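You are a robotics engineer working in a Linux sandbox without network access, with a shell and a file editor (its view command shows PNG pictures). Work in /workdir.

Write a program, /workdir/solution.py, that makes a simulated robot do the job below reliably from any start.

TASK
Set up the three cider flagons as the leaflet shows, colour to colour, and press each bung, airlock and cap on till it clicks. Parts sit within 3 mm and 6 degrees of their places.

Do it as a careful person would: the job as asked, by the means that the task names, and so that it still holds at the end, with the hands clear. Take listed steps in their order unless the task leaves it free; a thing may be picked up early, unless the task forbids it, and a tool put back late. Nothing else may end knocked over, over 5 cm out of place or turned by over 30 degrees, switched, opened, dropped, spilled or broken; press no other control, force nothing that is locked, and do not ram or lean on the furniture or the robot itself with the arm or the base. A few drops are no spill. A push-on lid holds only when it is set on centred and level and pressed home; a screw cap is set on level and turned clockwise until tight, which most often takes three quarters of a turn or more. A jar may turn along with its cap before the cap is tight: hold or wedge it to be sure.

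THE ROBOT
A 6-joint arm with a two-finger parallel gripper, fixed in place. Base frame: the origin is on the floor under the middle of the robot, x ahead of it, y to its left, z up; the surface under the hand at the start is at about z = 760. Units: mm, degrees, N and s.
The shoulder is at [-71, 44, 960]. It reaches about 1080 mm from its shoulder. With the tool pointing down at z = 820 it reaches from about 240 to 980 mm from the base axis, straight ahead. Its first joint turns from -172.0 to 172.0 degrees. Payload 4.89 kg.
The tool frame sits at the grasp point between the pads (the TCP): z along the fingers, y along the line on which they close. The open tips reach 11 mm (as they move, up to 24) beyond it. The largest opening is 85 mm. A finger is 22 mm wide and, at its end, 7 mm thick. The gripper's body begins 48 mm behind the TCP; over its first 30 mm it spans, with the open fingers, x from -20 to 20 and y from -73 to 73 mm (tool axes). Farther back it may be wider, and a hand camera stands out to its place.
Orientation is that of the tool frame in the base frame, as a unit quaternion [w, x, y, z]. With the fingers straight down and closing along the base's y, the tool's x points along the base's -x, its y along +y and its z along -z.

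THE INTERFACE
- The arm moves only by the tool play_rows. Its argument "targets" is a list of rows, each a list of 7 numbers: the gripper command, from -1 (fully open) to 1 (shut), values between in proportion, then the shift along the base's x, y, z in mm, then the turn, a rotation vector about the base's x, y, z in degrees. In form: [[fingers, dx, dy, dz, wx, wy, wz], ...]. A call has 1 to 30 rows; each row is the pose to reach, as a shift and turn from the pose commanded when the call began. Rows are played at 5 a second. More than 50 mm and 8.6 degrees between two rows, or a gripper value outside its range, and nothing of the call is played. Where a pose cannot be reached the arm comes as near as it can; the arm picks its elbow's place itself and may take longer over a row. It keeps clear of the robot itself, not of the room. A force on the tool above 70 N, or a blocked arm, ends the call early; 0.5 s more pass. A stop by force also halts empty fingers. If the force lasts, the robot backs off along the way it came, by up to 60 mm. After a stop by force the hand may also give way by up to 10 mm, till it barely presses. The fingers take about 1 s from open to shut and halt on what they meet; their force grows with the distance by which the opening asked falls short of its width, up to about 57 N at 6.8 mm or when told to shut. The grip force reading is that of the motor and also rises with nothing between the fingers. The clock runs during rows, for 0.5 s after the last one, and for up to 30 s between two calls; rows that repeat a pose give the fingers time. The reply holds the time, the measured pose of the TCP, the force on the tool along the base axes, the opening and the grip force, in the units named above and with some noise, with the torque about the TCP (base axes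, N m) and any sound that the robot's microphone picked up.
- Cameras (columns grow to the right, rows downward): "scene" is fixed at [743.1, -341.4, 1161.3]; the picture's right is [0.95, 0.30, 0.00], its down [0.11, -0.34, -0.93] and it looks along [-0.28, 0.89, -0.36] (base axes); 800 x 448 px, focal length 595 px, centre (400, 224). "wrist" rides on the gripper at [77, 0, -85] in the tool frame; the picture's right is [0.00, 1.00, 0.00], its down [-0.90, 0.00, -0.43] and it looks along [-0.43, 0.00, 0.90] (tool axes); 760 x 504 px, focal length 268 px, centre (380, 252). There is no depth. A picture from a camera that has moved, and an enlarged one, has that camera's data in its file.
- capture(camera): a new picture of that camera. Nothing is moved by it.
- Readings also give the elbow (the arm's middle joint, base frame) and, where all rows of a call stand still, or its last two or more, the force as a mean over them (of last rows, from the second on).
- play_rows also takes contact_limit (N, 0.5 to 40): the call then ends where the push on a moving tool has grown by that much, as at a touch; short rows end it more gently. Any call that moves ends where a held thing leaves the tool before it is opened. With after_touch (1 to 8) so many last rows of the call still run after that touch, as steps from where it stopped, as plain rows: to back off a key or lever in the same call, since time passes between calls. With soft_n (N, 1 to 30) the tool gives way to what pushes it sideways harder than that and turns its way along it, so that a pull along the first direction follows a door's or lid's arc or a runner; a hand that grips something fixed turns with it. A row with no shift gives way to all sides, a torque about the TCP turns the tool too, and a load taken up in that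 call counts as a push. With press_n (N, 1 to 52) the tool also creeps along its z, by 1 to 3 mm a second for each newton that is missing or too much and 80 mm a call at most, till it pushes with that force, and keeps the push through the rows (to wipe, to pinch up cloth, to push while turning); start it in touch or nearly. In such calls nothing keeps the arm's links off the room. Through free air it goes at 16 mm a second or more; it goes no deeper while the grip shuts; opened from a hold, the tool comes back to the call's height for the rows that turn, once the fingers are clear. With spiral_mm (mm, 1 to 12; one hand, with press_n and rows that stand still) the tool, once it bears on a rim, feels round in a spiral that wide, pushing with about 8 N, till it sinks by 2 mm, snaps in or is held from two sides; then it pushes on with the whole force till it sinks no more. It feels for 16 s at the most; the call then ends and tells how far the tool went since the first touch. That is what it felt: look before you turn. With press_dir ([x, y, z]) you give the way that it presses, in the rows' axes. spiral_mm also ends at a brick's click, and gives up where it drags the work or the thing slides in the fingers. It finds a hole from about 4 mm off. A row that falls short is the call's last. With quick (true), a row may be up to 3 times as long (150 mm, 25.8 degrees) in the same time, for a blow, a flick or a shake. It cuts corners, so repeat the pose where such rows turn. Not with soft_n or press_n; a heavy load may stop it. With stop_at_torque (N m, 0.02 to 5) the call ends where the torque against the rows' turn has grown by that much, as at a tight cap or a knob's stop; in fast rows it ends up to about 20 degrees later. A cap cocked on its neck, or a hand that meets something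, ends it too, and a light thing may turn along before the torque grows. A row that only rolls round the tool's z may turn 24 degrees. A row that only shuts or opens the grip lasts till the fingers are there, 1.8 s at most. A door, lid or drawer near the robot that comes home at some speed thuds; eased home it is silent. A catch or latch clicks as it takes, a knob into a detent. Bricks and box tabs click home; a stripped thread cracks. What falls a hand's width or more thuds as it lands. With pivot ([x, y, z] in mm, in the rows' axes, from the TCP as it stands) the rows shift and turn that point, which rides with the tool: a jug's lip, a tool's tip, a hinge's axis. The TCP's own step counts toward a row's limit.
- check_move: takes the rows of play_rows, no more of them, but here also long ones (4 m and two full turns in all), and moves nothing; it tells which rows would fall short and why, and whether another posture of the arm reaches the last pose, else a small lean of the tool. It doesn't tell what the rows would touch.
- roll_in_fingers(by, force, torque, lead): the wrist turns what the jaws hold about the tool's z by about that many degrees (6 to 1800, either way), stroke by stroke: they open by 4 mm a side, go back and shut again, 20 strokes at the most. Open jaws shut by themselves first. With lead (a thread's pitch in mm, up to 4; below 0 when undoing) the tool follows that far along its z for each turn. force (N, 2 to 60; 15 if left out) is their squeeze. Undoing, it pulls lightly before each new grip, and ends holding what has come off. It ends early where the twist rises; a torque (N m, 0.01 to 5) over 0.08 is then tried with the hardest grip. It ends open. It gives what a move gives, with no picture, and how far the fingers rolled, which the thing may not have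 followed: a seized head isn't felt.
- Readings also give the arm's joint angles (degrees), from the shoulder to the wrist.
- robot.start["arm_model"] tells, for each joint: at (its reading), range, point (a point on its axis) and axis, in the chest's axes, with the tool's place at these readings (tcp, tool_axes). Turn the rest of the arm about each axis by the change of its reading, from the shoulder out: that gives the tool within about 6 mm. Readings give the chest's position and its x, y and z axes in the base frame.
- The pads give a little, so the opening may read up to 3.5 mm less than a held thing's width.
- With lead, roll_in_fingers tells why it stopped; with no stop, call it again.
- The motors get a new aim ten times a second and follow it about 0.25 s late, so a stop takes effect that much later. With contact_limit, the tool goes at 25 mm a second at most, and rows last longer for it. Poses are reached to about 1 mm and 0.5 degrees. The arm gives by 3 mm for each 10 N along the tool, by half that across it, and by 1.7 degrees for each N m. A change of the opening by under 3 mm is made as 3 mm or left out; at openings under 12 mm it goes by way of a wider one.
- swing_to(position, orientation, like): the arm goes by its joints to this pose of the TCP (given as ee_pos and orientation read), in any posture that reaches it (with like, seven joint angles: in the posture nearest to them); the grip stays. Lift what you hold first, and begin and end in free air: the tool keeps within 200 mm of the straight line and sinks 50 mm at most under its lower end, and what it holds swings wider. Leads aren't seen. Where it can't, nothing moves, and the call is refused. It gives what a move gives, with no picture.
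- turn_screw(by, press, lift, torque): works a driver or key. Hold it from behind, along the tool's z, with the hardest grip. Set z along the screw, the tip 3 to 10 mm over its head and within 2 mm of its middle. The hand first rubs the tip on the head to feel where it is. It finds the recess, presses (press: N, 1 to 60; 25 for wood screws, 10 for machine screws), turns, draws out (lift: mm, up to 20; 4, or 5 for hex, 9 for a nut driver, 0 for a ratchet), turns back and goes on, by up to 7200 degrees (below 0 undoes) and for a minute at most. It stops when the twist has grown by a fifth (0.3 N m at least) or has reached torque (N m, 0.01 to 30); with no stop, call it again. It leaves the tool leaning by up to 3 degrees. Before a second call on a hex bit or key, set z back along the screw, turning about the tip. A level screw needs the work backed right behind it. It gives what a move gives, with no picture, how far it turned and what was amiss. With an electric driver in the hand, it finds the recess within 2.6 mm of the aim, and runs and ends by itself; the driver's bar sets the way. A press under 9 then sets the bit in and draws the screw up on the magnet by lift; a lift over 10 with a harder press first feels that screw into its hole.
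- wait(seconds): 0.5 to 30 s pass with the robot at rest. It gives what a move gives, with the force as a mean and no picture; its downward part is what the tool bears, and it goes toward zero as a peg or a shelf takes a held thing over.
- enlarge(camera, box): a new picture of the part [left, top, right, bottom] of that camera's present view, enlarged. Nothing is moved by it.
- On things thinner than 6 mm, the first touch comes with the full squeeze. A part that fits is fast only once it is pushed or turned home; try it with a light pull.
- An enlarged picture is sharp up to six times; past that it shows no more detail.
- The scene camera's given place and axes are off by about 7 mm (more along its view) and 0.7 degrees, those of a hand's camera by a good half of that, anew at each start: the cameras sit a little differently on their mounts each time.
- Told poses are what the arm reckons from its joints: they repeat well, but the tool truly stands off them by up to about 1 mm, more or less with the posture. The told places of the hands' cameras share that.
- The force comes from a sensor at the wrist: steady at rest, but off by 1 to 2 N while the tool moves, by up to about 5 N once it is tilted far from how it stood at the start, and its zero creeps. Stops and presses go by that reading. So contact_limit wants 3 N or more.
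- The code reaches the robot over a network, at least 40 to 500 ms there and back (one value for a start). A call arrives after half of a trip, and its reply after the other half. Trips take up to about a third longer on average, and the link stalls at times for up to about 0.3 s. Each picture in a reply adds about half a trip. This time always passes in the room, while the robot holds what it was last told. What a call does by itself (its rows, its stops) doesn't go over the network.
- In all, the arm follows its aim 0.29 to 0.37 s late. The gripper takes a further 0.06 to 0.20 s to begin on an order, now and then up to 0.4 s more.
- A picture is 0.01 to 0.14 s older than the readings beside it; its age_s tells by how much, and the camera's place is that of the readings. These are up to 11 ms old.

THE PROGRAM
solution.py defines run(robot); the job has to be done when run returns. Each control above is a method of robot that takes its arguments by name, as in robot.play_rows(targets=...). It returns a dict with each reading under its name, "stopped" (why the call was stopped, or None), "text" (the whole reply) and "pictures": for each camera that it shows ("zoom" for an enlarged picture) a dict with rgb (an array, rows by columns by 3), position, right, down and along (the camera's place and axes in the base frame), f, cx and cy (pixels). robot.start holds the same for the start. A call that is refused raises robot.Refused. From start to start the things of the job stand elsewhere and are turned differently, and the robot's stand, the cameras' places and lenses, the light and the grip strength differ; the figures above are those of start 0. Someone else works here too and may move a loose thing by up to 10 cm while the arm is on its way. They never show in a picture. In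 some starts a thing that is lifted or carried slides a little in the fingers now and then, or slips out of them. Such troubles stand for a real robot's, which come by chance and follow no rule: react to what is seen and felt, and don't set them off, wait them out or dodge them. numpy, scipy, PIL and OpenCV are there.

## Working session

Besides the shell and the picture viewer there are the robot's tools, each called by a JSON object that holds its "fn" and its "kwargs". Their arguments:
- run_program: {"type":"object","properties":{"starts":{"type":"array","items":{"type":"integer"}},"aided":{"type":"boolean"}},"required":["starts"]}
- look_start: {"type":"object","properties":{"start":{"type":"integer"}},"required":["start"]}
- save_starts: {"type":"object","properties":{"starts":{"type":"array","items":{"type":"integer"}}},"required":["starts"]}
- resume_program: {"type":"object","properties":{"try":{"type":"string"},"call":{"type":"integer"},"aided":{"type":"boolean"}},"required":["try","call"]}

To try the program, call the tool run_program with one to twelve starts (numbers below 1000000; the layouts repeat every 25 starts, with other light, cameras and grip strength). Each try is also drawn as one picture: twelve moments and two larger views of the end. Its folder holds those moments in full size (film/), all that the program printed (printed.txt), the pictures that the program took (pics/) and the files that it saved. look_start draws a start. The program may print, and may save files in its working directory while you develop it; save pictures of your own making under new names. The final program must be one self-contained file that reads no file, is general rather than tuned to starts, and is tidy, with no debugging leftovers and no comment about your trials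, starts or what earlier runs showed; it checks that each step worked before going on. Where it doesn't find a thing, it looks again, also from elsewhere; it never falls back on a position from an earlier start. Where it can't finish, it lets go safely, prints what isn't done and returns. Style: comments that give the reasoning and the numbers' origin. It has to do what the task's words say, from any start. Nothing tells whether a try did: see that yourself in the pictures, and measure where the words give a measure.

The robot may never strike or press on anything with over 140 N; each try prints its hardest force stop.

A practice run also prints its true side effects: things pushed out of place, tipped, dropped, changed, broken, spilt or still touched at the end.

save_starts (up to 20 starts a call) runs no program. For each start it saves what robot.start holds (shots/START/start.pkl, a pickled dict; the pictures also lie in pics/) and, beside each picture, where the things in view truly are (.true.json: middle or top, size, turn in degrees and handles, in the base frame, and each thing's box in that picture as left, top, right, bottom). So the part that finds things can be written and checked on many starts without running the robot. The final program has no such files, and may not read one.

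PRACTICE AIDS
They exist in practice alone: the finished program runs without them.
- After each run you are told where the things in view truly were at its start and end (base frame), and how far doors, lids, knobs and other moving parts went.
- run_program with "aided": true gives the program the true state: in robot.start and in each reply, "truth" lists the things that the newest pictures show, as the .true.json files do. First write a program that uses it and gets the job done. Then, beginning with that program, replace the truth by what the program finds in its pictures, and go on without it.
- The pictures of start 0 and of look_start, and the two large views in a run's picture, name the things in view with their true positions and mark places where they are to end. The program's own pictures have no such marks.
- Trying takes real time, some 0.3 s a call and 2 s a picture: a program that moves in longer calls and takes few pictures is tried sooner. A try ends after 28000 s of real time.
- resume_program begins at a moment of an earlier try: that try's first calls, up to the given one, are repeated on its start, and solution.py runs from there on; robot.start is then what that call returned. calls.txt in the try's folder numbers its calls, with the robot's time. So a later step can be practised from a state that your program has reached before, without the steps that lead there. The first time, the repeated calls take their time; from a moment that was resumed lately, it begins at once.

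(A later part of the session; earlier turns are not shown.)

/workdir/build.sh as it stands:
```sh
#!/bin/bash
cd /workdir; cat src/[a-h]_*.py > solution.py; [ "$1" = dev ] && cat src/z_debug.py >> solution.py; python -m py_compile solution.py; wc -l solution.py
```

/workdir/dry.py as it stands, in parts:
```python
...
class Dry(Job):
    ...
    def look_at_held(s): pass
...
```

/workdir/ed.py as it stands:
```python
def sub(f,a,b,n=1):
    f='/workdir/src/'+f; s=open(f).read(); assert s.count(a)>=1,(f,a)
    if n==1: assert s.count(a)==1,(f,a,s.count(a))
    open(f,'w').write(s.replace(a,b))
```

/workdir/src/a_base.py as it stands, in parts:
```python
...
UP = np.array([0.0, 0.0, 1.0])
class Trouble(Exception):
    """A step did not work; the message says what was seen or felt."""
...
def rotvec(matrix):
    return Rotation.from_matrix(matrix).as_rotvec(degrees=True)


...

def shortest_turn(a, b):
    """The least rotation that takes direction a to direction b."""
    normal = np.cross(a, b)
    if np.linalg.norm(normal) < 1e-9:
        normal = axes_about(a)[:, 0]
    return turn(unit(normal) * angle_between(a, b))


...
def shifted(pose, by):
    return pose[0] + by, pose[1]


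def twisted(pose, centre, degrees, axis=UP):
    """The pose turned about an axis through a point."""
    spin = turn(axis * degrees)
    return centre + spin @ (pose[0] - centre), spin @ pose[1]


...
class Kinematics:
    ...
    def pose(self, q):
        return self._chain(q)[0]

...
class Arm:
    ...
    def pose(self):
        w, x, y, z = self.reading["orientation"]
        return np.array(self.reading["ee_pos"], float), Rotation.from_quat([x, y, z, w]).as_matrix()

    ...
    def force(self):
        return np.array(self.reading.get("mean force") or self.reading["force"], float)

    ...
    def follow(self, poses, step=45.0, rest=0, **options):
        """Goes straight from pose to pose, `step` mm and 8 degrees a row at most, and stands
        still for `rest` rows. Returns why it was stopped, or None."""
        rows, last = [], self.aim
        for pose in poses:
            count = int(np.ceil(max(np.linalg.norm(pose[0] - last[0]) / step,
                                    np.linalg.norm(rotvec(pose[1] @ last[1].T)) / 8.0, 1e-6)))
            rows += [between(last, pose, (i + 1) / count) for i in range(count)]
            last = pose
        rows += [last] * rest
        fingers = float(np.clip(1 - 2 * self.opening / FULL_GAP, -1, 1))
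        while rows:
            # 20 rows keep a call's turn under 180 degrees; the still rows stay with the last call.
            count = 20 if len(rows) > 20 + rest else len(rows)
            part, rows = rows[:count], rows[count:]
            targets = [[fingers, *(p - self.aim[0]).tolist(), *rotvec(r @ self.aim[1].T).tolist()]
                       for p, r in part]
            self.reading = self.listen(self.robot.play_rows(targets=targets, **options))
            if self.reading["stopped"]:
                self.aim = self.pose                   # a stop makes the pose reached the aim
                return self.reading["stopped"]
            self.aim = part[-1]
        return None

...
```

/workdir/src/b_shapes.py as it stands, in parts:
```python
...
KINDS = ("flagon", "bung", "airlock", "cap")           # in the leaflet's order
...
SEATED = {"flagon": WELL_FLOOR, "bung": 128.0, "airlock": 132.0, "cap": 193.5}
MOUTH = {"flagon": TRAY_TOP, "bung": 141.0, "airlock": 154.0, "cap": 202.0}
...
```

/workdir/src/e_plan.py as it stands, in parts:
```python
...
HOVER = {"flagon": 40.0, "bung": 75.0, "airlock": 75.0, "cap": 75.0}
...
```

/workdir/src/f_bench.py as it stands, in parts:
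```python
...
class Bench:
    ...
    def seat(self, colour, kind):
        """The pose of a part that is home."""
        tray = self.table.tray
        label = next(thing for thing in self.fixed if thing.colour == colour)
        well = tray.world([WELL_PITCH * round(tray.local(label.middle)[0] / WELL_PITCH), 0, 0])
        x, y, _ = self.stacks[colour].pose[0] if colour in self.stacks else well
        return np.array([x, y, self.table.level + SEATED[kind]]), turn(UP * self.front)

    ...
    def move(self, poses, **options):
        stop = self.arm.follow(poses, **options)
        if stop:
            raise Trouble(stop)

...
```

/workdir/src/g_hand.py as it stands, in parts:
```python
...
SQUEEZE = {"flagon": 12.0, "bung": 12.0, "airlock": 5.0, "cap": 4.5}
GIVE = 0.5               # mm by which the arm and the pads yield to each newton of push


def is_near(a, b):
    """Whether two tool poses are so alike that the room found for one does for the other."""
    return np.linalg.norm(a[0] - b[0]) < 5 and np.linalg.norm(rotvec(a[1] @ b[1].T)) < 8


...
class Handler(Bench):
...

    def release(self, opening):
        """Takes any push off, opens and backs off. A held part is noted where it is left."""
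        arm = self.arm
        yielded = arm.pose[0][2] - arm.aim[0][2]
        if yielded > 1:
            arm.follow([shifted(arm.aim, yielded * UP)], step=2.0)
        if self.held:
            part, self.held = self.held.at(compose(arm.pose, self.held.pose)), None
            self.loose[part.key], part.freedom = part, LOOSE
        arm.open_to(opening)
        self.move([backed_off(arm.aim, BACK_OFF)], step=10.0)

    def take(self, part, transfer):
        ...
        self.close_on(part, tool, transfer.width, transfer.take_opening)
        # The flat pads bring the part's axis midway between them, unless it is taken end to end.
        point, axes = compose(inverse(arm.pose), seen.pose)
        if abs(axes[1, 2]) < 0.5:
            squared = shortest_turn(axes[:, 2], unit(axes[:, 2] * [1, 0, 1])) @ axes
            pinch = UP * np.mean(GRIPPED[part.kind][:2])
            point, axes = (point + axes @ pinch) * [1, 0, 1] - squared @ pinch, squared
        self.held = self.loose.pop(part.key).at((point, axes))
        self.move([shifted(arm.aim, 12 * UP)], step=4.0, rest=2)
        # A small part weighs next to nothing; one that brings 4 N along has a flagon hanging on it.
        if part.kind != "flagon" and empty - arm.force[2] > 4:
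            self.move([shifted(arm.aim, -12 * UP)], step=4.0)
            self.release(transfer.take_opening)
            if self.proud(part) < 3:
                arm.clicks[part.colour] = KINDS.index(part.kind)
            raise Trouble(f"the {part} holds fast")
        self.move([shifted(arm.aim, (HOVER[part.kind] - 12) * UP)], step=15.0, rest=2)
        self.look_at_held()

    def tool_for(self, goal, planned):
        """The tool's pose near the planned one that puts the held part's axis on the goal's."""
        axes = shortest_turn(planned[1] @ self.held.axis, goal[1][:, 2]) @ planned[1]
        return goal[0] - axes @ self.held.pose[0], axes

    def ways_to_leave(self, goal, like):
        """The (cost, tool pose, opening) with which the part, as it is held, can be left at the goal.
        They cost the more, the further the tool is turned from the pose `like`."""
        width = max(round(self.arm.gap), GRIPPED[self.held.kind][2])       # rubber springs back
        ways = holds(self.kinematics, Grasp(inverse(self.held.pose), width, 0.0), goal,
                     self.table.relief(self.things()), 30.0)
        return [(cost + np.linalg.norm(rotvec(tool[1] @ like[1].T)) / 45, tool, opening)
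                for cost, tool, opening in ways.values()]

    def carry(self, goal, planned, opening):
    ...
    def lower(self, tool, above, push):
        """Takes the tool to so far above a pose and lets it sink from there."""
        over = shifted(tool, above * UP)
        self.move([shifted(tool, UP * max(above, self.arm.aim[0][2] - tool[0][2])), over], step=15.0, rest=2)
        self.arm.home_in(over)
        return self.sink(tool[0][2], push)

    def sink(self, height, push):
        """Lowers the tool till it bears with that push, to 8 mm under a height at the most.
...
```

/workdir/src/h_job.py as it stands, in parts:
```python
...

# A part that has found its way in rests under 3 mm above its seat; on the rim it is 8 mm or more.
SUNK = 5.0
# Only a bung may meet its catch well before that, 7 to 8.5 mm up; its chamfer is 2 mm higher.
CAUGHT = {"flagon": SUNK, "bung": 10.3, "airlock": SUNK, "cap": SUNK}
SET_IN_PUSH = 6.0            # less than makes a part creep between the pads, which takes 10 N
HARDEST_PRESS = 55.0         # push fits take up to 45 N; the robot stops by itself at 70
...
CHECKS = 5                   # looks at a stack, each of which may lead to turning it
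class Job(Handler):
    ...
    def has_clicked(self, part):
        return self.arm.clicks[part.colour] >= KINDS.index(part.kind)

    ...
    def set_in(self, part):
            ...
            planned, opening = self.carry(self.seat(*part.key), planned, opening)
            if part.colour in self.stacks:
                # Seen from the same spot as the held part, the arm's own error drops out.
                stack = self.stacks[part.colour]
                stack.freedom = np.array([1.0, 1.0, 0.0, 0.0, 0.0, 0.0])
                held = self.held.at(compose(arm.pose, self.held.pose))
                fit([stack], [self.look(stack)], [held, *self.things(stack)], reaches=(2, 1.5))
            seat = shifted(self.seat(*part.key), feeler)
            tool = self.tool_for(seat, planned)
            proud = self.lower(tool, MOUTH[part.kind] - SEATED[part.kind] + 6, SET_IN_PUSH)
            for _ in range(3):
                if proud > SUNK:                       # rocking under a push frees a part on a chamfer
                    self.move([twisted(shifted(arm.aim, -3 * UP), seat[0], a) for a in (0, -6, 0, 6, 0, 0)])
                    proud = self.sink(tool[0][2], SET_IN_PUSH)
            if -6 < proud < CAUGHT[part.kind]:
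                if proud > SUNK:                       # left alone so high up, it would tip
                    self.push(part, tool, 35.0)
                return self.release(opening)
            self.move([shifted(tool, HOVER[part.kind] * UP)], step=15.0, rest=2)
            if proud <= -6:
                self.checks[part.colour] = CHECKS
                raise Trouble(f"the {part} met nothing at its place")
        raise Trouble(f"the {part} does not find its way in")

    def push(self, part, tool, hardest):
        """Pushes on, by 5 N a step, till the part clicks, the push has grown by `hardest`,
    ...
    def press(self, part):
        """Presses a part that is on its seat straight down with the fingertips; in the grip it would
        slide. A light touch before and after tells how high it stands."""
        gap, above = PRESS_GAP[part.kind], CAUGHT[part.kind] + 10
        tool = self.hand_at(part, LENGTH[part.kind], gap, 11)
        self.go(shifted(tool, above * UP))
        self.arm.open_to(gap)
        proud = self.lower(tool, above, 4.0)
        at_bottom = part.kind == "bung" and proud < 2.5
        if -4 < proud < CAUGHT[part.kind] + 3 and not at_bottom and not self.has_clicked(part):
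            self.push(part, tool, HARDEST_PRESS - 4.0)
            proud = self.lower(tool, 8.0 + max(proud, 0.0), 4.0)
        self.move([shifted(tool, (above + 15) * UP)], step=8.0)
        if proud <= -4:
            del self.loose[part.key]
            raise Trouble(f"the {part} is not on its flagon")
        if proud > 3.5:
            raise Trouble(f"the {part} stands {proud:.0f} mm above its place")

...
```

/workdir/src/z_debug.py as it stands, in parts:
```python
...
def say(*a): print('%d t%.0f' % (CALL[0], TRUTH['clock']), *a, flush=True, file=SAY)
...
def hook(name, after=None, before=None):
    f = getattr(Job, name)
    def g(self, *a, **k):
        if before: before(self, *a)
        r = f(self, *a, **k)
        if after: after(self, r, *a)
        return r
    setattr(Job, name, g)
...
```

```bash
cd /workdir && cat > /tmp/e1.py <<'EOF'
from ed import sub
sub('a_base.py', '''def shortest_turn(a, b):''', '''def turn_between(a, b):
    """By how many degrees two poses are turned against each other."""
    return np.linalg.norm(rotvec(a[1] @ b[1].T))


def shortest_turn(a, b):''')
sub('a_base.py', '''            count = int(np.ceil(max(np.linalg.norm(pose[0] - last[0]) / step,
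                                    np.linalg.norm(rotvec(pose[1] @ last[1].T)) / 8.0, 1e-6)))
''', '''            count = int(np.ceil(max(np.linalg.norm(pose[0] - last[0]) / step,
                                    turn_between(pose, last) / 8.0, 1e-6)))
''')
sub('g_hand.py', '''np.linalg.norm(rotvec(a[1] @ b[1].T)) < 8''', '''turn_between(a, b) < 8''')
sub('g_hand.py', '''        return [(cost + np.linalg.norm(rotvec(tool[1] @ like[1].T)) / 45, tool, opening)
                for cost, tool, opening in ways.values()]
''', '''        return [(cost + turn_between(tool, like) / 45, tool, opening) for cost, tool, opening in ways.values()]
''')
sub('g_hand.py', '''    def release(self, opening):
        """Takes any push off, opens and backs off. A held part is noted where it is left."""
        arm = self.arm
        yielded = arm.pose[0][2] - arm.aim[0][2]
        if yielded > 1:
            arm.follow([shifted(arm.aim, yielded * UP)], step=2.0)
''', '''    def ease_off(self):
        """Takes any downward push off."""
        yielded = self.arm.pose[0][2] - self.arm.aim[0][2]
        if yielded > 1:
            self.arm.follow([shifted(self.arm.aim, yielded * UP)], step=2.0)

    def release(self, opening):
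        """Opens and backs off. A held part is noted where it is left."""
        arm = self.arm
        self.ease_off()
''')
sub('g_hand.py', '''        self.move([shifted(arm.aim, 12 * UP)], step=4.0, rest=2)
        # A small part weighs next to nothing; one that brings 4 N along has a flagon hanging on it.
        if part.kind != "flagon" and empty - arm.force[2] > 4:
            self.move([shifted(arm.aim, -12 * UP)], step=4.0)
            self.release(transfer.take_opening)
            if self.proud(part) < 3:
                arm.clicks[part.colour] = KINDS.index(part.kind)
            raise Trouble(f"the {part} holds fast")
        self.move([shifted(arm.aim, (HOVER[part.kind] - 12) * UP)], step=15.0, rest=2)
        self.look_at_held()
''', '''        if not self.lift(empty, transfer.take_opening):
            if self.proud(part) < SUNK:
                arm.clicks[part.colour] = KINDS.index(part.kind)
            raise Trouble(f"the {part} holds fast")
        self.look_at_held()

    def lift(self, empty, opening):
        """Lifts the held part clear and returns True, or leaves it where it sticks.
        `empty` is the upward force that the hand reads in free air."""
        arm = self.arm
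        self.ease_off()
        self.move([shifted(arm.aim, 12 * UP)], step=4.0, rest=2)
        # A small part weighs next to nothing; one that brings 4 N along has a flagon hanging on it.
        if self.held.kind != "flagon" and empty - arm.force[2] > 4:
            self.move([shifted(arm.aim, -12 * UP)], step=4.0)
            self.release(opening)
            return False
        self.move([shifted(arm.aim, (HOVER[self.held.kind] - 12) * UP)], step=15.0, rest=2)
        return True
''')
sub('g_hand.py', '''GIVE = 0.5               # mm by which the arm and the pads yield to each newton of push
''', '''GIVE = 0.5               # mm by which the arm and the pads yield to each newton of push
SUNK = 3.5               # a part that has found its way in rests under 2 mm up, on a rim 8 mm or more
''')
sub('h_job.py', '''# A part that has found its way in rests under 3 mm above its seat; on the rim it is 8 mm or more.
SUNK = 5.0
# Only a bung may meet its catch well before that, 7 to 8.5 mm up; its chamfer is 2 mm higher.
CAUGHT = {"flagon": SUNK, "bung": 10.3, "airlock": SUNK, "cap": SUNK}
''', '''# How high above its seat a part may stick and yet be on its way in. Only a bung does: turned so
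# that its catch will take, it sticks as soon as its chamfer is in the neck, 1 or 2 mm deep.
CAUGHT = {"flagon": SUNK, "bung": 12.7, "airlock": SUNK, "cap": SUNK}
''')
sub('h_job.py', '''            tool = self.tool_for(seat, planned)
            proud = self.lower(tool, MOUTH[part.kind] - SEATED[part.kind] + 6, SET_IN_PUSH)
            for _ in range(3):
                if proud > SUNK:                       # rocking under a push frees a part on a chamfer
                    self.move([twisted(shifted(arm.aim, -3 * UP), seat[0], a) for a in (0, -6, 0, 6, 0, 0)])
                    proud = self.sink(tool[0][2], SET_IN_PUSH)
            if -6 < proud < CAUGHT[part.kind]:
                if proud > SUNK:                       # left alone so high up, it would tip
                    self.push(part, tool, 35.0)
                return self.release(opening)
            self.move([shifted(tool, HOVER[part.kind] * UP)], step=15.0, rest=2)
            if proud <= -6:
                self.checks[part.colour] = CHECKS
                raise Trouble(f"the {part} met nothing at its place")
''', '''            tool, empty = self.tool_for(seat, planned), arm.force[2]
            proud = self.lower(tool, MOUTH[part.kind] - SEATED[part.kind] + 6, SET_IN_PUSH)
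            caught = SUNK <= proud < CAUGHT[part.kind]
            if caught:                                 # left alone so high up, it would tip
                self.push(part, tool, 42.0)
            if self.has_clicked(part) if caught else -6 < proud < SUNK:
                return self.release(opening)
            if not self.lift(empty, opening):
                return
            if proud <= -6:
                self.checks[part.colour] = CHECKS
                raise Trouble(f"the {part} met nothing at its place")
            if part.kind != "flagon":
                # An eighth of a turn takes a bung past its catch, and shows any part from a new side.
                ways = [way for way in self.ways_to_leave(seat, planned)
                        if 25 < turn_between(way[1], planned) % 90 < 65]
                _, planned, opening = min(ways, key=itemgetter(0), default=(0, planned, opening))
''')
sub('h_job.py', '''        if proud > 3.5:
''', '''        if proud > SUNK:
''')
EOF
python /tmp/e1.py && cat >> src/z_debug.py <<'EOF'
hook('push', lambda j, r, p, t, h: say('  pushed to %.1f' % (j.arm.pose[0][2] - t[0][2]), 'F', j.arm.force, 'gap', j.arm.gap))
EOF
./build.sh dev
```

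```text
2200 solution.py
```

{"fn": "run_program", "kwargs": {"starts": [2,0,3,4,5,6,7,9], "aided": true}}

```text
start 2: the program ran to its end; ended at 1441 s after 750 calls; force stops 0; side effects: none; picture: runs/027_start2/film.png
truly, at the start (base frame, mm): stoneware flagon middle [524.0, 639.0, 807.0], turned 62.0 degrees; stoneware flagon middle [713.0, 808.0, 807.0], turned -156.0 degrees; stoneware flagon middle [475.0, 449.0, 807.0], turned -102.0 degrees; bung middle [667.0, 454.0, 753.0], turned 77.0 degrees; airlock middle [707.0, 591.0, 764.0], turned 128.0 degrees; dust cap middle [739.0, 161.0, 746.0], turned -77.0 degrees; bung middle [414.0, 519.0, 753.0], turned -53.0 degrees; airlock middle [828.0, 624.0, 756.0], turned 121.0 degrees; dust cap middle [648.0, 374.0, 746.0], turned -24.0 degrees; bung middle [703.0, 289.0, 753.0], turned 137.0 degrees; airlock middle [826.0, 331.0, 757.0], turned -134.0 degrees; dust cap middle [622.0, 501.0, 746.0], turned -163.0 degrees
truly, at the end (base frame, mm): stoneware flagon middle [681.0, 602.0, 813.0], turned -45.0 degrees; stoneware flagon middle [758.0, 525.0, 813.0], turned -46.0 degrees; stoneware flagon middle [835.0, 448.0, 813.0], turned -45.0 degrees; bung middle [681.0, 602.0, 881.0], turned 44.0 degrees; airlock middle [681.0, 602.0, 907.0], turned 144.0 degrees; dust cap middle [681.0, 602.0, 940.0], turned -47.0 degrees; bung middle [758.0, 525.0, 881.0], turned 45.0 degrees; airlock middle [758.0, 525.0, 907.0], turned -132.0 degrees; dust cap middle [758.0, 525.0, 940.0], turned 127.0 degrees; bung middle [835.0, 448.0, 881.0], turned -45.0 degrees; airlock middle [835.0, 448.0, 907.0], turned -159.0 degrees; dust cap middle [835.0, 448.0, 940.0], turned -179.0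 degrees; airlock stand middle [921.0, 377.0, 755.0], turned -45.0 degrees
truly, parts that move: balance beam turns from 0 (shut) to 8 (open) degrees: -0 at the start, -0 to -0 on the way, -0 at the end; left balance pan turns from -10 (shut) to 10 (open) degrees: 0 at the start, 0 to 0 on the way, 0 at the end
750 All three flagons are set up.
750 end t 1441 cpu 93

start 0: the program ran to its end; ended at 1488 s after 755 calls; force stops 0; side effects: none; picture: runs/027_start0/film.png
truly, at the start (base frame, mm): stoneware flagon middle [369.0, 611.0, 807.0], turned -30.0 degrees; stoneware flagon middle [467.0, 716.0, 807.0], turned -61.0 degrees; stoneware flagon middle [387.0, 336.0, 807.0], turned 125.0 degrees; bung middle [563.0, 225.0, 753.0], turned -35.0 degrees; airlock middle [482.0, 212.0, 756.0], turned -30.0 degrees; dust cap middle [496.0, 302.0, 746.0], turned 50.0 degrees; bung middle [554.0, 659.0, 753.0], turned -140.0 degrees; airlock middle [538.0, 443.0, 782.0], turned -22.0 degrees; dust cap middle [643.0, 195.0, 746.0], turned -136.0 degrees; bung middle [619.0, 617.0, 753.0], turned -109.0 degrees; airlock middle [599.0, 583.0, 756.0], turned 46.0 degrees; dust cap middle [413.0, 472.0, 746.0], turned -5.0 degrees; apple middle [98.0, 623.0, 791.0], turned -145.0 degrees; apple middle [35.0, 559.0, 792.0], turned 130.0 degrees; quince middle [187.0, 704.0, 801.0], turned 44.0 degrees; right balance pan middle [-18.0, 760.0, 877.0], turned to 0.0 degrees (shut -10.0, open 10.0)
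truly, at the end (base frame, mm): stoneware flagon middle [506.0, 566.0, 813.0], turned -46.0 degrees; stoneware flagon middle [583.0, 489.0, 813.0], turned -44.0 degrees; stoneware flagon middle [659.0, 414.0, 813.0], turned -45.0 degrees; bung middle [506.0, 566.0, 881.0], turned -137.0 degrees; airlock middle [506.0, 566.0, 907.0], turned 120.0 degrees; dust cap middle [506.0, 566.0, 940.0], turned -159.0 degrees; bung middle [583.0, 489.0, 881.0], turned 133.0 degrees; airlock middle [583.0, 489.0, 907.0], turned -144.0 degrees; dust cap middle [583.0, 489.0, 940.0], turned 14.0 degrees; bung middle [659.0, 414.0, 881.0], turned -46.0 degrees; airlock middle [659.0, 414.0, 907.0], turned -36.0 degrees; dust cap middle [659.0, 414.0, 940.0], turned -6.0 degrees
truly, parts that move: right balance pan turns from -10 (shut) to 10 (open) degrees: 0 at the start, 0 to 0 on the way, 0 at the end; left balance pan turns from -10 (shut) to 10 (open) degrees: 0 at the start, 0 to 0 on the way, 0 at the end
593 Trying again: the red cap is no longer where it was seen
755 All three flagons are set up.
755 end t 1488 cpu 96

start 3: the program ran to its end; ended at 1477 s after 736 calls; force stops 0; side effects: none; picture: runs/027_start3/film.png
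truly, at the start (base frame, mm): stoneware flagon middle [502.0, 720.0, 807.0], turned -4.0 degrees; stoneware flagon middle [594.0, 844.0, 807.0], turned -130.0 degrees; stoneware flagon middle [324.0, 557.0, 807.0], turned -1.0 degrees; bung middle [745.0, 295.0, 753.0], turned -57.0 degrees; airlock middle [592.0, 376.0, 756.0], turned -177.0 degrees; dust cap middle [689.0, 340.0, 746.0], turned -11.0 degrees; bung middle [400.0, 473.0, 753.0], turned -47.0 degrees; airlock middle [451.0, 489.0, 756.0], turned -151.0 degrees; dust cap middle [894.0, 309.0, 746.0], turned -173.0 degrees; bung middle [782.0, 552.0, 753.0], turned 7.0 degrees; airlock middle [613.0, 417.0, 756.0], turned -142.0 degrees; dust cap middle [680.0, 206.0, 746.0], turned -178.0 degrees; apple middle [105.0, 630.0, 792.0], turned 130.0 degrees; apple middle [169.0, 694.0, 791.0], turned -145.0 degrees; quince middle [258.0, 774.0, 801.0], turned 44.0 degrees
truly, at the end (base frame, mm): stoneware flagon middle [576.0, 639.0, 813.0], turned -45.0 degrees; stoneware flagon middle [653.0, 561.0, 813.0], turned -44.0 degrees; stoneware flagon middle [729.0, 486.0, 813.0], turned -45.0 degrees; bung middle [576.0, 639.0, 881.0], turned -138.0 degrees; airlock middle [576.0, 639.0, 907.0], turned -3.0 degrees; dust cap middle [576.0, 639.0, 940.0], turned 136.0 degrees; bung middle [653.0, 561.0, 881.0], turned -134.0 degrees; airlock middle [653.0, 561.0, 907.0], turned -83.0 degrees; dust cap middle [653.0, 561.0, 940.0], turned 97.0 degrees; bung middle [729.0, 486.0, 881.0], turned 45.0 degrees; airlock middle [729.0, 486.0, 907.0], turned 164.0 degrees; dust cap middle [729.0, 486.0, 940.0], turned -28.0 degrees
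truly, parts that move: left balance pan turns from -10 (shut) to 10 (open) degrees: 0 at the start, 0 to 0 on the way, 0 at the end; right balance pan turns from -10 (shut) to 10 (open) degrees: 0 at the start, 0 to 0 on the way, 0 at the end
78 Trying again: the yellow flagon is no longer where it was seen
356 Trying again: the blue bung has slid too far in the fingers
736 All three flagons are set up.
736 end t 1477 cpu 88

start 4: the program ran to its end; ended at 1722 s after 895 calls; force stops 0; side effects: none; picture: runs/027_start4/film.png
truly, at the start (base frame, mm): stoneware flagon middle [473.0, 612.0, 807.0], turned 13.0 degrees; stoneware flagon middle [575.0, 745.0, 807.0], turned 122.0 degrees; stoneware flagon middle [338.0, 369.0, 807.0], turned -20.0 degrees; bung middle [680.0, 264.0, 753.0], turned 126.0 degrees; airlock middle [901.0, 339.0, 756.0], turned 70.0 degrees; dust cap middle [469.0, 319.0, 746.0], turned -93.0 degrees; bung middle [723.0, 569.0, 753.0], turned -164.0 degrees; airlock middle [569.0, 349.0, 756.0], turned -120.0 degrees; dust cap middle [711.0, 184.0, 746.0], turned 177.0 degrees; bung middle [466.0, 482.0, 753.0], turned -148.0 degrees; airlock middle [598.0, 174.0, 756.0], turned 16.0 degrees; dust cap middle [808.0, 490.0, 746.0], turned 146.0 degrees
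truly, at the end (base frame, mm): stoneware flagon middle [576.0, 565.0, 813.0], turned -45.0 degrees; stoneware flagon middle [651.0, 490.0, 813.0], turned -47.0 degrees; stoneware flagon middle [729.0, 413.0, 813.0], turned -44.0 degrees; bung middle [576.0, 565.0, 881.0], turned 41.0 degrees; airlock middle [576.0, 565.0, 907.0], turned 165.0 degrees; dust cap middle [576.0, 565.0, 940.0], turned 56.0 degrees; bung middle [651.0, 490.0, 881.0], turned 131.0 degrees; airlock middle [651.0, 490.0, 907.0], turned -106.0 degrees; dust cap middle [651.0, 490.0, 940.0], turned 147.0 degrees; bung middle [729.0, 413.0, 881.0], turned -47.0 degrees; airlock middle [729.0, 413.0, 907.0], turned -60.0 degrees; dust cap middle [729.0, 413.0, 940.0], turned -157.0 degrees
truly, parts that move: left balance pan turns from -10 (shut) to 10 (open) degrees: 0 at the start, 0 to 0 on the way, 0 at the end
294 Trying again: the yellow bung has slid too far in the fingers
462 Trying again: the blue bung has slid too far in the fingers
634 Trying again: stopped in row 6: the held thing left the tool; the commanded pose is now the measured one
895 All three flagons are set up.
895 end t 1722 cpu 101

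start 5: the program ran to its end; ended at 1609 s after 742 calls; force stops 0; side effects: none; picture: runs/027_start5/film.png
truly, at the start (base frame, mm): stoneware flagon middle [508.0, 696.0, 807.0], turned -36.0 degrees; stoneware flagon middle [661.0, 695.0, 807.0], turned 137.0 degrees; stoneware flagon middle [474.0, 566.0, 807.0], turned 138.0 degrees; bung middle [356.0, 574.0, 753.0], turned -132.0 degrees; airlock middle [661.0, 376.0, 756.0], turned -147.0 degrees; dust cap middle [561.0, 423.0, 746.0], turned 40.0 degrees; bung middle [482.0, 432.0, 753.0], turned 87.0 degrees; airlock middle [660.0, 196.0, 756.0], turned -98.0 degrees; dust cap middle [512.0, 330.0, 746.0], turned -171.0 degrees; bung middle [415.0, 404.0, 753.0], turned 113.0 degrees; airlock middle [986.0, 379.0, 756.0], turned -164.0 degrees; dust cap middle [631.0, 358.0, 746.0], turned -108.0 degrees; cheese mould middle [877.0, 196.0, 771.0], turned -45.0 degrees; cheese mould middle [919.0, 104.0, 771.0], turned -45.0 degrees
truly, at the end (base frame, mm): stoneware flagon middle [612.0, 601.0, 813.0], turned -45.0 degrees; stoneware flagon middle [687.0, 525.0, 813.0], turned -45.0 degrees; stoneware flagon middle [764.0, 450.0, 813.0], turned -45.0 degrees; bung middle [612.0, 601.0, 881.0], turned -135.0 degrees; airlock middle [612.0, 601.0, 907.0], turned 162.0 degrees; dust cap middle [612.0, 601.0, 940.0], turned 40.0 degrees; bung middle [687.0, 525.0, 881.0], turned 45.0 degrees; airlock middle [687.0, 525.0, 907.0], turned -45.0 degrees; dust cap middle [687.0, 525.0, 940.0], turned -21.0 degrees; bung middle [764.0, 450.0, 881.0], turned -45.0 degrees; airlock middle [764.0, 450.0, 907.0], turned -59.0 degrees; dust cap middle [764.0, 450.0, 940.0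], turned -93.0 degrees; airlock stand middle [850.0, 377.0, 755.0], turned -45.0 degrees
truly, parts that move: left balance pan turns from -10 (shut) to 10 (open) degrees: 0 at the start, 0 to 0 on the way, 0 at the end; balance beam turns from 0 (shut) to 8 (open) degrees: -0 at the start, -0 to -0 on the way, -0 at the end; right balance pan turns from -10 (shut) to 10 (open) degrees: 0 at the start, 0 to 0 on the way, 0 at the end
742 All three flagons are set up.
742 end t 1609 cpu 88

start 6: the program ran to its end; ended at 1537 s after 724 calls; force stops 0; side effects: none; picture: runs/027_start6/film.png
truly, at the start (base frame, mm): stoneware flagon middle [475.0, 668.0, 807.0], turned 94.0 degrees; stoneware flagon middle [644.0, 816.0, 807.0], turned 80.0 degrees; stoneware flagon middle [329.0, 485.0, 807.0], turned 92.0 degrees; bung middle [712.0, 588.0, 753.0], turned -12.0 degrees; airlock middle [857.0, 273.0, 756.0], turned 52.0 degrees; dust cap middle [549.0, 331.0, 746.0], turned -26.0 degrees; bung middle [584.0, 227.0, 753.0], turned -55.0 degrees; airlock middle [631.0, 492.0, 763.0], turned -64.0 degrees; dust cap middle [678.0, 276.0, 746.0], turned -130.0 degrees; bung middle [467.0, 417.0, 753.0], turned 56.0 degrees; airlock middle [837.0, 446.0, 756.0], turned 35.0 degrees; dust cap middle [675.0, 127.0, 746.0], turned 79.0 degrees; cheese mould middle [841.0, 160.0, 771.0], turned -45.0 degrees; airlock stand middle [815.0, 342.0, 755.0], turned -45.0 degrees; cheese mould middle [884.0, 68.0, 771.0], turned -45.0 degrees; curd middle [964.0, 176.0, 769.0], turned -45.0 degrees
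truly, at the end (base frame, mm): stoneware flagon middle [575.0, 566.0, 813.0], turned -45.0 degrees; stoneware flagon middle [653.0, 490.0, 813.0], turned -45.0 degrees; stoneware flagon middle [729.0, 413.0, 813.0], turned -45.0 degrees; bung middle [575.0, 566.0, 881.0], turned -138.0 degrees; airlock middle [575.0, 566.0, 907.0], turned 179.0 degrees; dust cap middle [575.0, 566.0, 940.0], turned -77.0 degrees; bung middle [653.0, 490.0, 881.0], turned -137.0 degrees; airlock middle [653.0, 490.0, 907.0], turned -40.0 degrees; dust cap middle [653.0, 490.0, 940.0], turned 125.0 degrees; bung middle [729.0, 413.0, 881.0], turned -136.0 degrees; airlock middle [729.0, 413.0, 907.0], turned -30.0 degrees; dust cap middle [729.0, 413.0, 940.0], turned 105.0 degrees
truly, parts that move: balance beam turns from 0 (shut) to 8 (open) degrees: -0 at the start, -0 to -0 on the way, -0 at the end; left balance pan turns from -10 (shut) to 10 (open) degrees: 0 at the start, 0 to 0 on the way, 0 at the end
163 Trying again: stopped in row 9: the held thing left the tool; the commanded pose is now the measured one
724 All three flagons are set up.
724 end t 1537 cpu 92

start 7: the program ran to its end; ended at 1473 s after 731 calls; force stops 0; side effects: none; picture: runs/027_start7/film.png
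truly, at the start (base frame, mm): stoneware flagon middle [718.0, 182.0, 807.0], turned 169.0 degrees; stoneware flagon middle [1014.0, 175.0, 807.0], turned 140.0 degrees; stoneware flagon middle [526.0, 163.0, 807.0], turned 129.0 degrees; bung middle [618.0, -17.0, 753.0], turned -111.0 degrees; airlock middle [560.0, -223.0, 756.0], turned -151.0 degrees; dust cap middle [872.0, -202.0, 746.0], turned -12.0 degrees; bung middle [624.0, -116.0, 753.0], turned 83.0 degrees; airlock middle [683.0, -187.0, 764.0], turned -178.0 degrees; dust cap middle [527.0, -18.0, 746.0], turned -31.0 degrees; bung middle [898.0, 151.0, 753.0], turned 68.0 degrees; airlock middle [870.0, -6.0, 756.0], turned 39.0 degrees; dust cap middle [873.0, -110.0, 746.0], turned -8.0 degrees
truly, at the end (base frame, mm): stoneware flagon middle [759.0, 43.0, 813.0], turned -90.0 degrees; stoneware flagon middle [759.0, -64.0, 813.0], turned -91.0 degrees; stoneware flagon middle [758.0, -172.0, 813.0], turned -89.0 degrees; bung middle [759.0, 43.0, 881.0], turned -93.0 degrees; airlock middle [759.0, 43.0, 907.0], turned 75.0 degrees; dust cap middle [759.0, 43.0, 940.0], turned 63.0 degrees; bung middle [759.0, -64.0, 881.0], turned 174.0 degrees; airlock middle [759.0, -64.0, 907.0], turned -141.0 degrees; dust cap middle [759.0, -64.0, 940.0], turned -31.0 degrees; bung middle [758.0, -172.0, 881.0], turned -3.0 degrees; airlock middle [758.0, -172.0, 907.0], turned -67.0 degrees; dust cap middle [758.0, -172.0, 940.0], turned 67.0 degrees
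truly, parts that move: left balance pan turns from -10 (shut) to 10 (open) degrees: 0 at the start, 0 to 0 on the way, 0 at the end; right balance pan turns from -10 (shut) to 10 (open) degrees: 0 at the start, 0 to 0 on the way, 0 at the end; balance beam turns from 0 (shut) to 8 (open) degrees: -0 at the start, -0 to -0 on the way, -0 at the end
731 All three flagons are set up.
731 end t 1472 cpu 90

start 9: the program ran to its end; ended at 1601 s after 801 calls; force stops 0; side effects: none; picture: runs/027_start9/film.png
truly, at the start (base frame, mm): stoneware flagon middle [509.0, 701.0, 807.0], turned 10.0 degrees; stoneware flagon middle [619.0, 810.0, 807.0], turned 140.0 degrees; stoneware flagon middle [382.0, 561.0, 807.0], turned -8.0 degrees; bung middle [804.0, 541.0, 753.0], turned 174.0 degrees; airlock middle [736.0, 588.0, 760.0], turned 25.0 degrees; dust cap middle [520.0, 351.0, 746.0], turned 66.0 degrees; bung middle [634.0, 381.0, 753.0], turned 31.0 degrees; airlock middle [785.0, 466.0, 763.0], turned 174.0 degrees; dust cap middle [632.0, 293.0, 746.0], turned 94.0 degrees; bung middle [569.0, 442.0, 753.0], turned -68.0 degrees; airlock middle [772.0, 255.0, 756.0], turned 141.0 degrees; dust cap middle [487.0, 437.0, 746.0], turned 158.0 degrees
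truly, at the end (base frame, mm): stoneware flagon middle [611.0, 601.0, 813.0], turned -45.0 degrees; stoneware flagon middle [689.0, 525.0, 813.0], turned -45.0 degrees; stoneware flagon middle [765.0, 448.0, 813.0], turned -44.0 degrees; bung middle [611.0, 601.0, 881.0], turned -133.0 degrees; airlock middle [611.0, 601.0, 907.0], turned -30.0 degrees; dust cap middle [611.0, 601.0, 940.0], turned -20.0 degrees; bung middle [689.0, 525.0, 881.0], turned -46.0 degrees; airlock middle [689.0, 525.0, 907.0], turned -96.0 degrees; dust cap middle [689.0, 525.0, 940.0], turned 49.0 degrees; bung middle [765.0, 448.0, 881.0], turned -45.0 degrees; airlock middle [765.0, 448.0, 907.0], turned -165.0 degrees; dust cap middle [765.0, 448.0, 940.0], turned -142.0 degrees; airlock stand middle [851.0, 377.0, 755.0], turned -45.0 degrees
truly, parts that move: left balance pan turns from -10 (shut) to 10 (open) degrees: 0 at the start, 0 to 0 on the way, 0 at the end
218 Trying again: no grasp brings the red bung to its place
224 Trying again: there is no room to take hold of the red bung
230 Trying again: there is no room to take hold of the red bung
236 Trying again: there is no room to take hold of the red bung
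801 All three flagons are set up.
801 end t 1601 cpu 146
```

```bash
cd /workdir; for s in 3 4 6 9; do echo == $s; grep -n -B7 -A9 -E "slid too far|left the tool" runs/027_start$s/say.txt | cut -c1-170 | head -75; done
```

```text
== 3
69-315 t647   take cost 6.3 lean 0/0 open 49/49
70-326 t673   held gap 23.5/23N m0.90 moved [ 0.1  0.1 -0.2] [-0.   0.3  0. ] err [-0.   0.2  0. ] tilt 0/0
71-331 t692   held gap 23.5/23N m0.90 moved [-0.1  0.   0. ] [-0.   0.1  0. ] err [ 0.2  0.3 -0.4] tilt 0/0
72-335 t698   sunk to 10.9 F [-1.2  0.1  1.3] gap 30.5 stack [107.    0.5] err [-0.6  0.7  0.2]
73-351 t720   pushed to -2.6 F [-1.9 -1.7 45.4] gap 29.3
74-354 t728   replanned 23 0.0
75-356 t732   held gap 28.8/48N m0.88 moved [-0.8  0.  -5.7] [ 0.  -0.6  0. ] err [-0.3  0.9 -1.8] tilt 1/0
76:356 t732 >>> Trying again: the blue bung has slid too far in the fingers
77-356 t732 PUT ASIDE blue bung
78-356 t732   replanned 23 0.0
79-359 t740   held gap 28.8/48N m0.81 moved [ 1.   0.  -1.6] [ 0.  -0.1  0. ] err [0.1 0.1 0.5] tilt 0/1
80-361 t746   sunk to 1.0 F [0.  0.1 0.8] gap 28.8 stack [107.    0.5] err [-0.6  0.7  0.2]
81-369 t758 inspect blue bung at [  15.2 -233.6   13. ] err [-0.1  1.1 -0.3] tilt 0/0 m0.97 
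82-369 t758   take cost 1.6 lean 0/0 open 49/49
83-379 t782   held gap 23.5/22N m0.90 moved [ 1.   0.2 -0.3] [-0.   0.5  0. ] err [-0.3  0.1 -0.1] tilt 0/0
84-382 t792   held gap 23.5/22N m0.90 moved [ 0.1  0.  -0.1] [-0.   0.1  0. ] err [-0.4  1.  -0.3] tilt 0/1
85-385 t798   sunk to -0.1 F [-0.1  0.7  0.2] gap 30.7 stack [107.1   0.4] err [-0.6  0.5  0.2]
== 4
56-257 t526 inspect yellow bung at [ -6.4 104.9  13. ] err [-1.2 -0.1  0.6] tilt 0/0 m0.95 
57-257 t526   take cost 1.6 lean 0/0 open 49/49
58-268 t553   held gap 22.1/26N m0.89 moved [ 1.1  0.  -2.4] [0.  0.2 0. ] err [-0.1  0.  -0.6] tilt 0/0
59-273 t570   held gap 22.1/26N m0.88 moved [ 0.9 -0.  -1.8] [ 0.   0.2 -0. ] err [ 1.  -0.7  0.6] tilt 1/0
60-276 t576   sunk to 10.3 F [0.4 0.2 0.7] gap 28.3 stack [-0.3 -0.4] err [-0.5  0.4  1.1]
61-289 t593   pushed to 1.2 F [-4.3 -7.1 44.1] gap 28.3
62-294 t602   held gap 28.3/61N m0.90 moved [ 0.6 -0.  -1.3] [-0.  0. -0.] err [1.9 0.2 1.4] tilt 0/1
63:294 t602 >>> Trying again: the yellow bung has slid too far in the fingers
64-294 t602 PUT ASIDE yellow bung
65-294 t602   replanned 23 0.1
66-297 t610   held gap 28.3/60N m0.90 moved [ 0.2  0.  -0.3] [-0.   0.1  0. ] err [ 2.1 -0.5  2.2] tilt 0/1
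67-300 t617   sunk to 1.4 F [0.  0.1 0.9] gap 28.3 stack [-0.3 -0.4] err [0.5 0.4 1.1] ti
68-308 t630 inspect yellow bung at [-111.1 -235.6   13. ] err [-0.4 -0.8  0.6] tilt 0/0 m0.96 
69-308 t630   take cost 1.6 lean 0/0 open 49/49
70-318 t652   held gap 23.1/29N m0.89 moved [ 0.3  0.  -0. ] [-0.   0.7  0. ] err [-0.7 -0.5  1.2] tilt 1/0
71-321 t662   held gap 23.1/30N m0.89 moved [ 0.1 -0.  -0. ] [ 0.   0.4 -0. ] err [ 1.  -0.6  0.4] tilt 1/1
72-324 t668   sunk to 8.6 F [ 1.2 -0.1 -1.3] gap 30.7 stack [-0.6 -1. ] err [-0.2  0.2  1.1]
--
89-427 t813   take cost 1.6 lean 0/0 open 49/49
90-436 t830   held gap 23.1/30N m0.89 moved [-0.1  0.  -0.1] [0.  0.9 0. ] err [-1.  -1.1  0.1] tilt 1/0
91-439 t839   held gap 23.1/29N m0.89 moved [0.  0.  0.1] [0.  0.4 0. ] err [1.  0.8 0.5] tilt 0/1
92-442 t845   sunk to 10.6 F [1.8 0.3 1.4] gap 30.7 stack [107.   -0.1] err [-0.7  0.4  1.1]
93-457 t865   pushed to -3.3 F [-2.  -0.8 43.6] gap 30.7
94-460 t872   replanned 22 0.0
95-462 t875   held gap 30.7/60N m0.88 moved [-1.5  0.  -5.5] [-0.  -1.2  0. ] err [-0.2 -0.2 -0.8] tilt 1/3
96:462 t875 >>> Trying again: the blue bung has slid too far in the fingers
97-462 t875 PUT ASIDE blue bung
98-462 t875   replanned 23 0.0
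99-465 t883   held gap 30.7/61N m0.91 moved [ 0.9 -0.1 -1.6] [ 0.  -0.3 -0. ] err [-0.3  1.3  0.2] tilt 0/2
100-467 t889   sunk to 0.2 F [-0.1 -0.4  0.6] gap 30.7 stack [107.   -0.1] err [-0.7  0.4  1.1]
101-475 t902 inspect blue bung at [-101.  -214.9   13. ] err [-0.6  0.6  0.6] tilt 0/0 m0.97 
102-475 t902   take cost 1.6 lean 0/0 open 49/49
103-485 t924   held gap 22.1/25N m0.85 moved [ 0.2  0.  -1. ] [0.  0.5 0. ] err [-1.3 -0.7  1.4] tilt 0/0
104-488 t933   held gap 22.1/25N m0.86 moved [ 0.2  0.  -0.3] [-0.   0.2  0. ] err [0.4 1.4 2.1] tilt 1/0
105-491 t939   sunk to 10.8 F [-0.8 -0.6  2.3] gap 28.3 stack [107.6  -0. ] err [-0.2  0.2  1.1]
--
129-609 t1160   pushed to -1.0 F [-2.3 -2.1 29.8] gap 22.1
130-611 t1164   sunk to -0.7 F [-0.3 -0.2  0.6] gap 21.6 
131-612 t1165   pressed red airlock clicked
132-619 t1177   label 1.00 red err [-0.6  0.2  1.1] tilt 0/0 label -0 bungrel -4
133-619 t1177   stack red astray 0.0 err [-0.6  0.2  1.1] tilt 0/0 label -0 bungrel -4 [-107.    -1.6    6. ]
134-625 t1187 inspect yellow airlock at [  40.9 -158.7   15.6] err [-0.7  0.6  0.2] tilt 90/90 m0.95 free
135-625 t1187   take cost 6.3 lean 15/75 open 50/50
136:634 t1206    ! [] stopped in row 6: the held thing left the tool; the commanded pose is now the measured one F [-0.6, -0.4, -0.2]
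137:634 t1206 >>> Trying again: stopped in row 6: the held thing left the tool; the commanded pose is now the measured one
138-646 t1235 search 0 missing []
139-652 t1247 inspect yellow airlock at [ -46.4 -173.5   16. ] err [-0.8 -0.9  0.6] tilt 91/91 m0.96 free
140-652 t1247   take cost 6.4 lean 16/75 open 50/50
141-661 t1265   held gap 31.7/38N m0.93 moved [ 0.4  0.2 -0.2] [-0.  -0.6  0.2] err [-0.2 -0.7  1.6] tilt 91/91
142-664 t1273   held gap 31.7/39N m0.65 moved [-0.3 -0.   0.4] [ 0.  -0.1  0. ] err [-0.2 -0.3 -0.6] tilt 0/0
143-667 t1280   sunk to 0.1 F [-1.4  0.4  2.9] gap 31.7 stack [ 0.1 -2.6] err [-0.8 -1.5  1.1]
144-669 t1284   hand at yellow airlock 70 lean 0
145-674 t1298   sunk to 0.7 F [-0.5 -0.9  1.3] gap 22.4 
146-679 t1305    ! ['heard: snap']  F [-2.1, -3.3, 21.3]
== 6
33-134 t328   sunk to 0.5 F [-0.1 -0.7 -4.5] gap 33.3 
34-144 t346   label 1.00 yellow err [-0.4 -0.   1. ] tilt 0/0 label 1
35-144 t346   stack yellow astray -1.0 err [-0.4 -0.   1. ] tilt 0/0 label 1 [ 0.9 -0.2  6. ]
36-153 t365   label 1.00 blue err [-1.   0.4  1. ] tilt 0/0 label 2
37-153 t365 inspect blue flagon at [-225.4 -233.    67.5] err [-1.   0.4  1. ] tilt 0/0 label 2 m0.95 
38-153 t365   take cost 0.0 lean 0/0 open 52/52
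39-162 t381   held gap 34.0/51N m0.91 moved [0.2 0.1 0.1] [-0.   1.2  0. ] err [-0.7  1.   0.8] tilt 1/0 label 2
40:163 t386    ! [] stopped in row 9: the held thing left the tool; the commanded pose is now the measured one F [-0.1, 0.0, 0.4]
41:163 t386 >>> Trying again: stopped in row 9: the held thing left the tool; the commanded pose is now the measured one
42-177 t418   label 1.00 blue err [-1.4  0.3  1. ] tilt 0/0 label -0
43-177 t418 search 0 missing []
44-186 t436   label 0.97 blue err [-0.9  0.5  1. ] tilt 0/0 label -0
45-186 t436 inspect blue flagon at [-200.6 -226.5   67.5] err [-0.9  0.5  1. ] tilt 0/0 label -0 m0.93 
46-186 t436   take cost 0.0 lean 0/0 open 52/52
47-196 t456   held gap 33.7/51N m0.90 moved [0.6 0.  0.8] [ 0.   1.8 -0. ] err [-0.9 -0.4 -0.5] tilt 2/0 label -0
48-199 t467   held gap 33.7/51N m0.89 moved [ 0.2  0.1 -0.3] [-0.  -0.1  0. ] err [-0.3  1.4  0.2] tilt 0/2 label -0
49-201 t473   sunk to 0.3 F [ 0.6  0.7 -3.7] gap 33.7 
50-210 t490   label 1.00 blue err [-1.3  0.9  1. ] tilt 0/0 label -0
== 9
```

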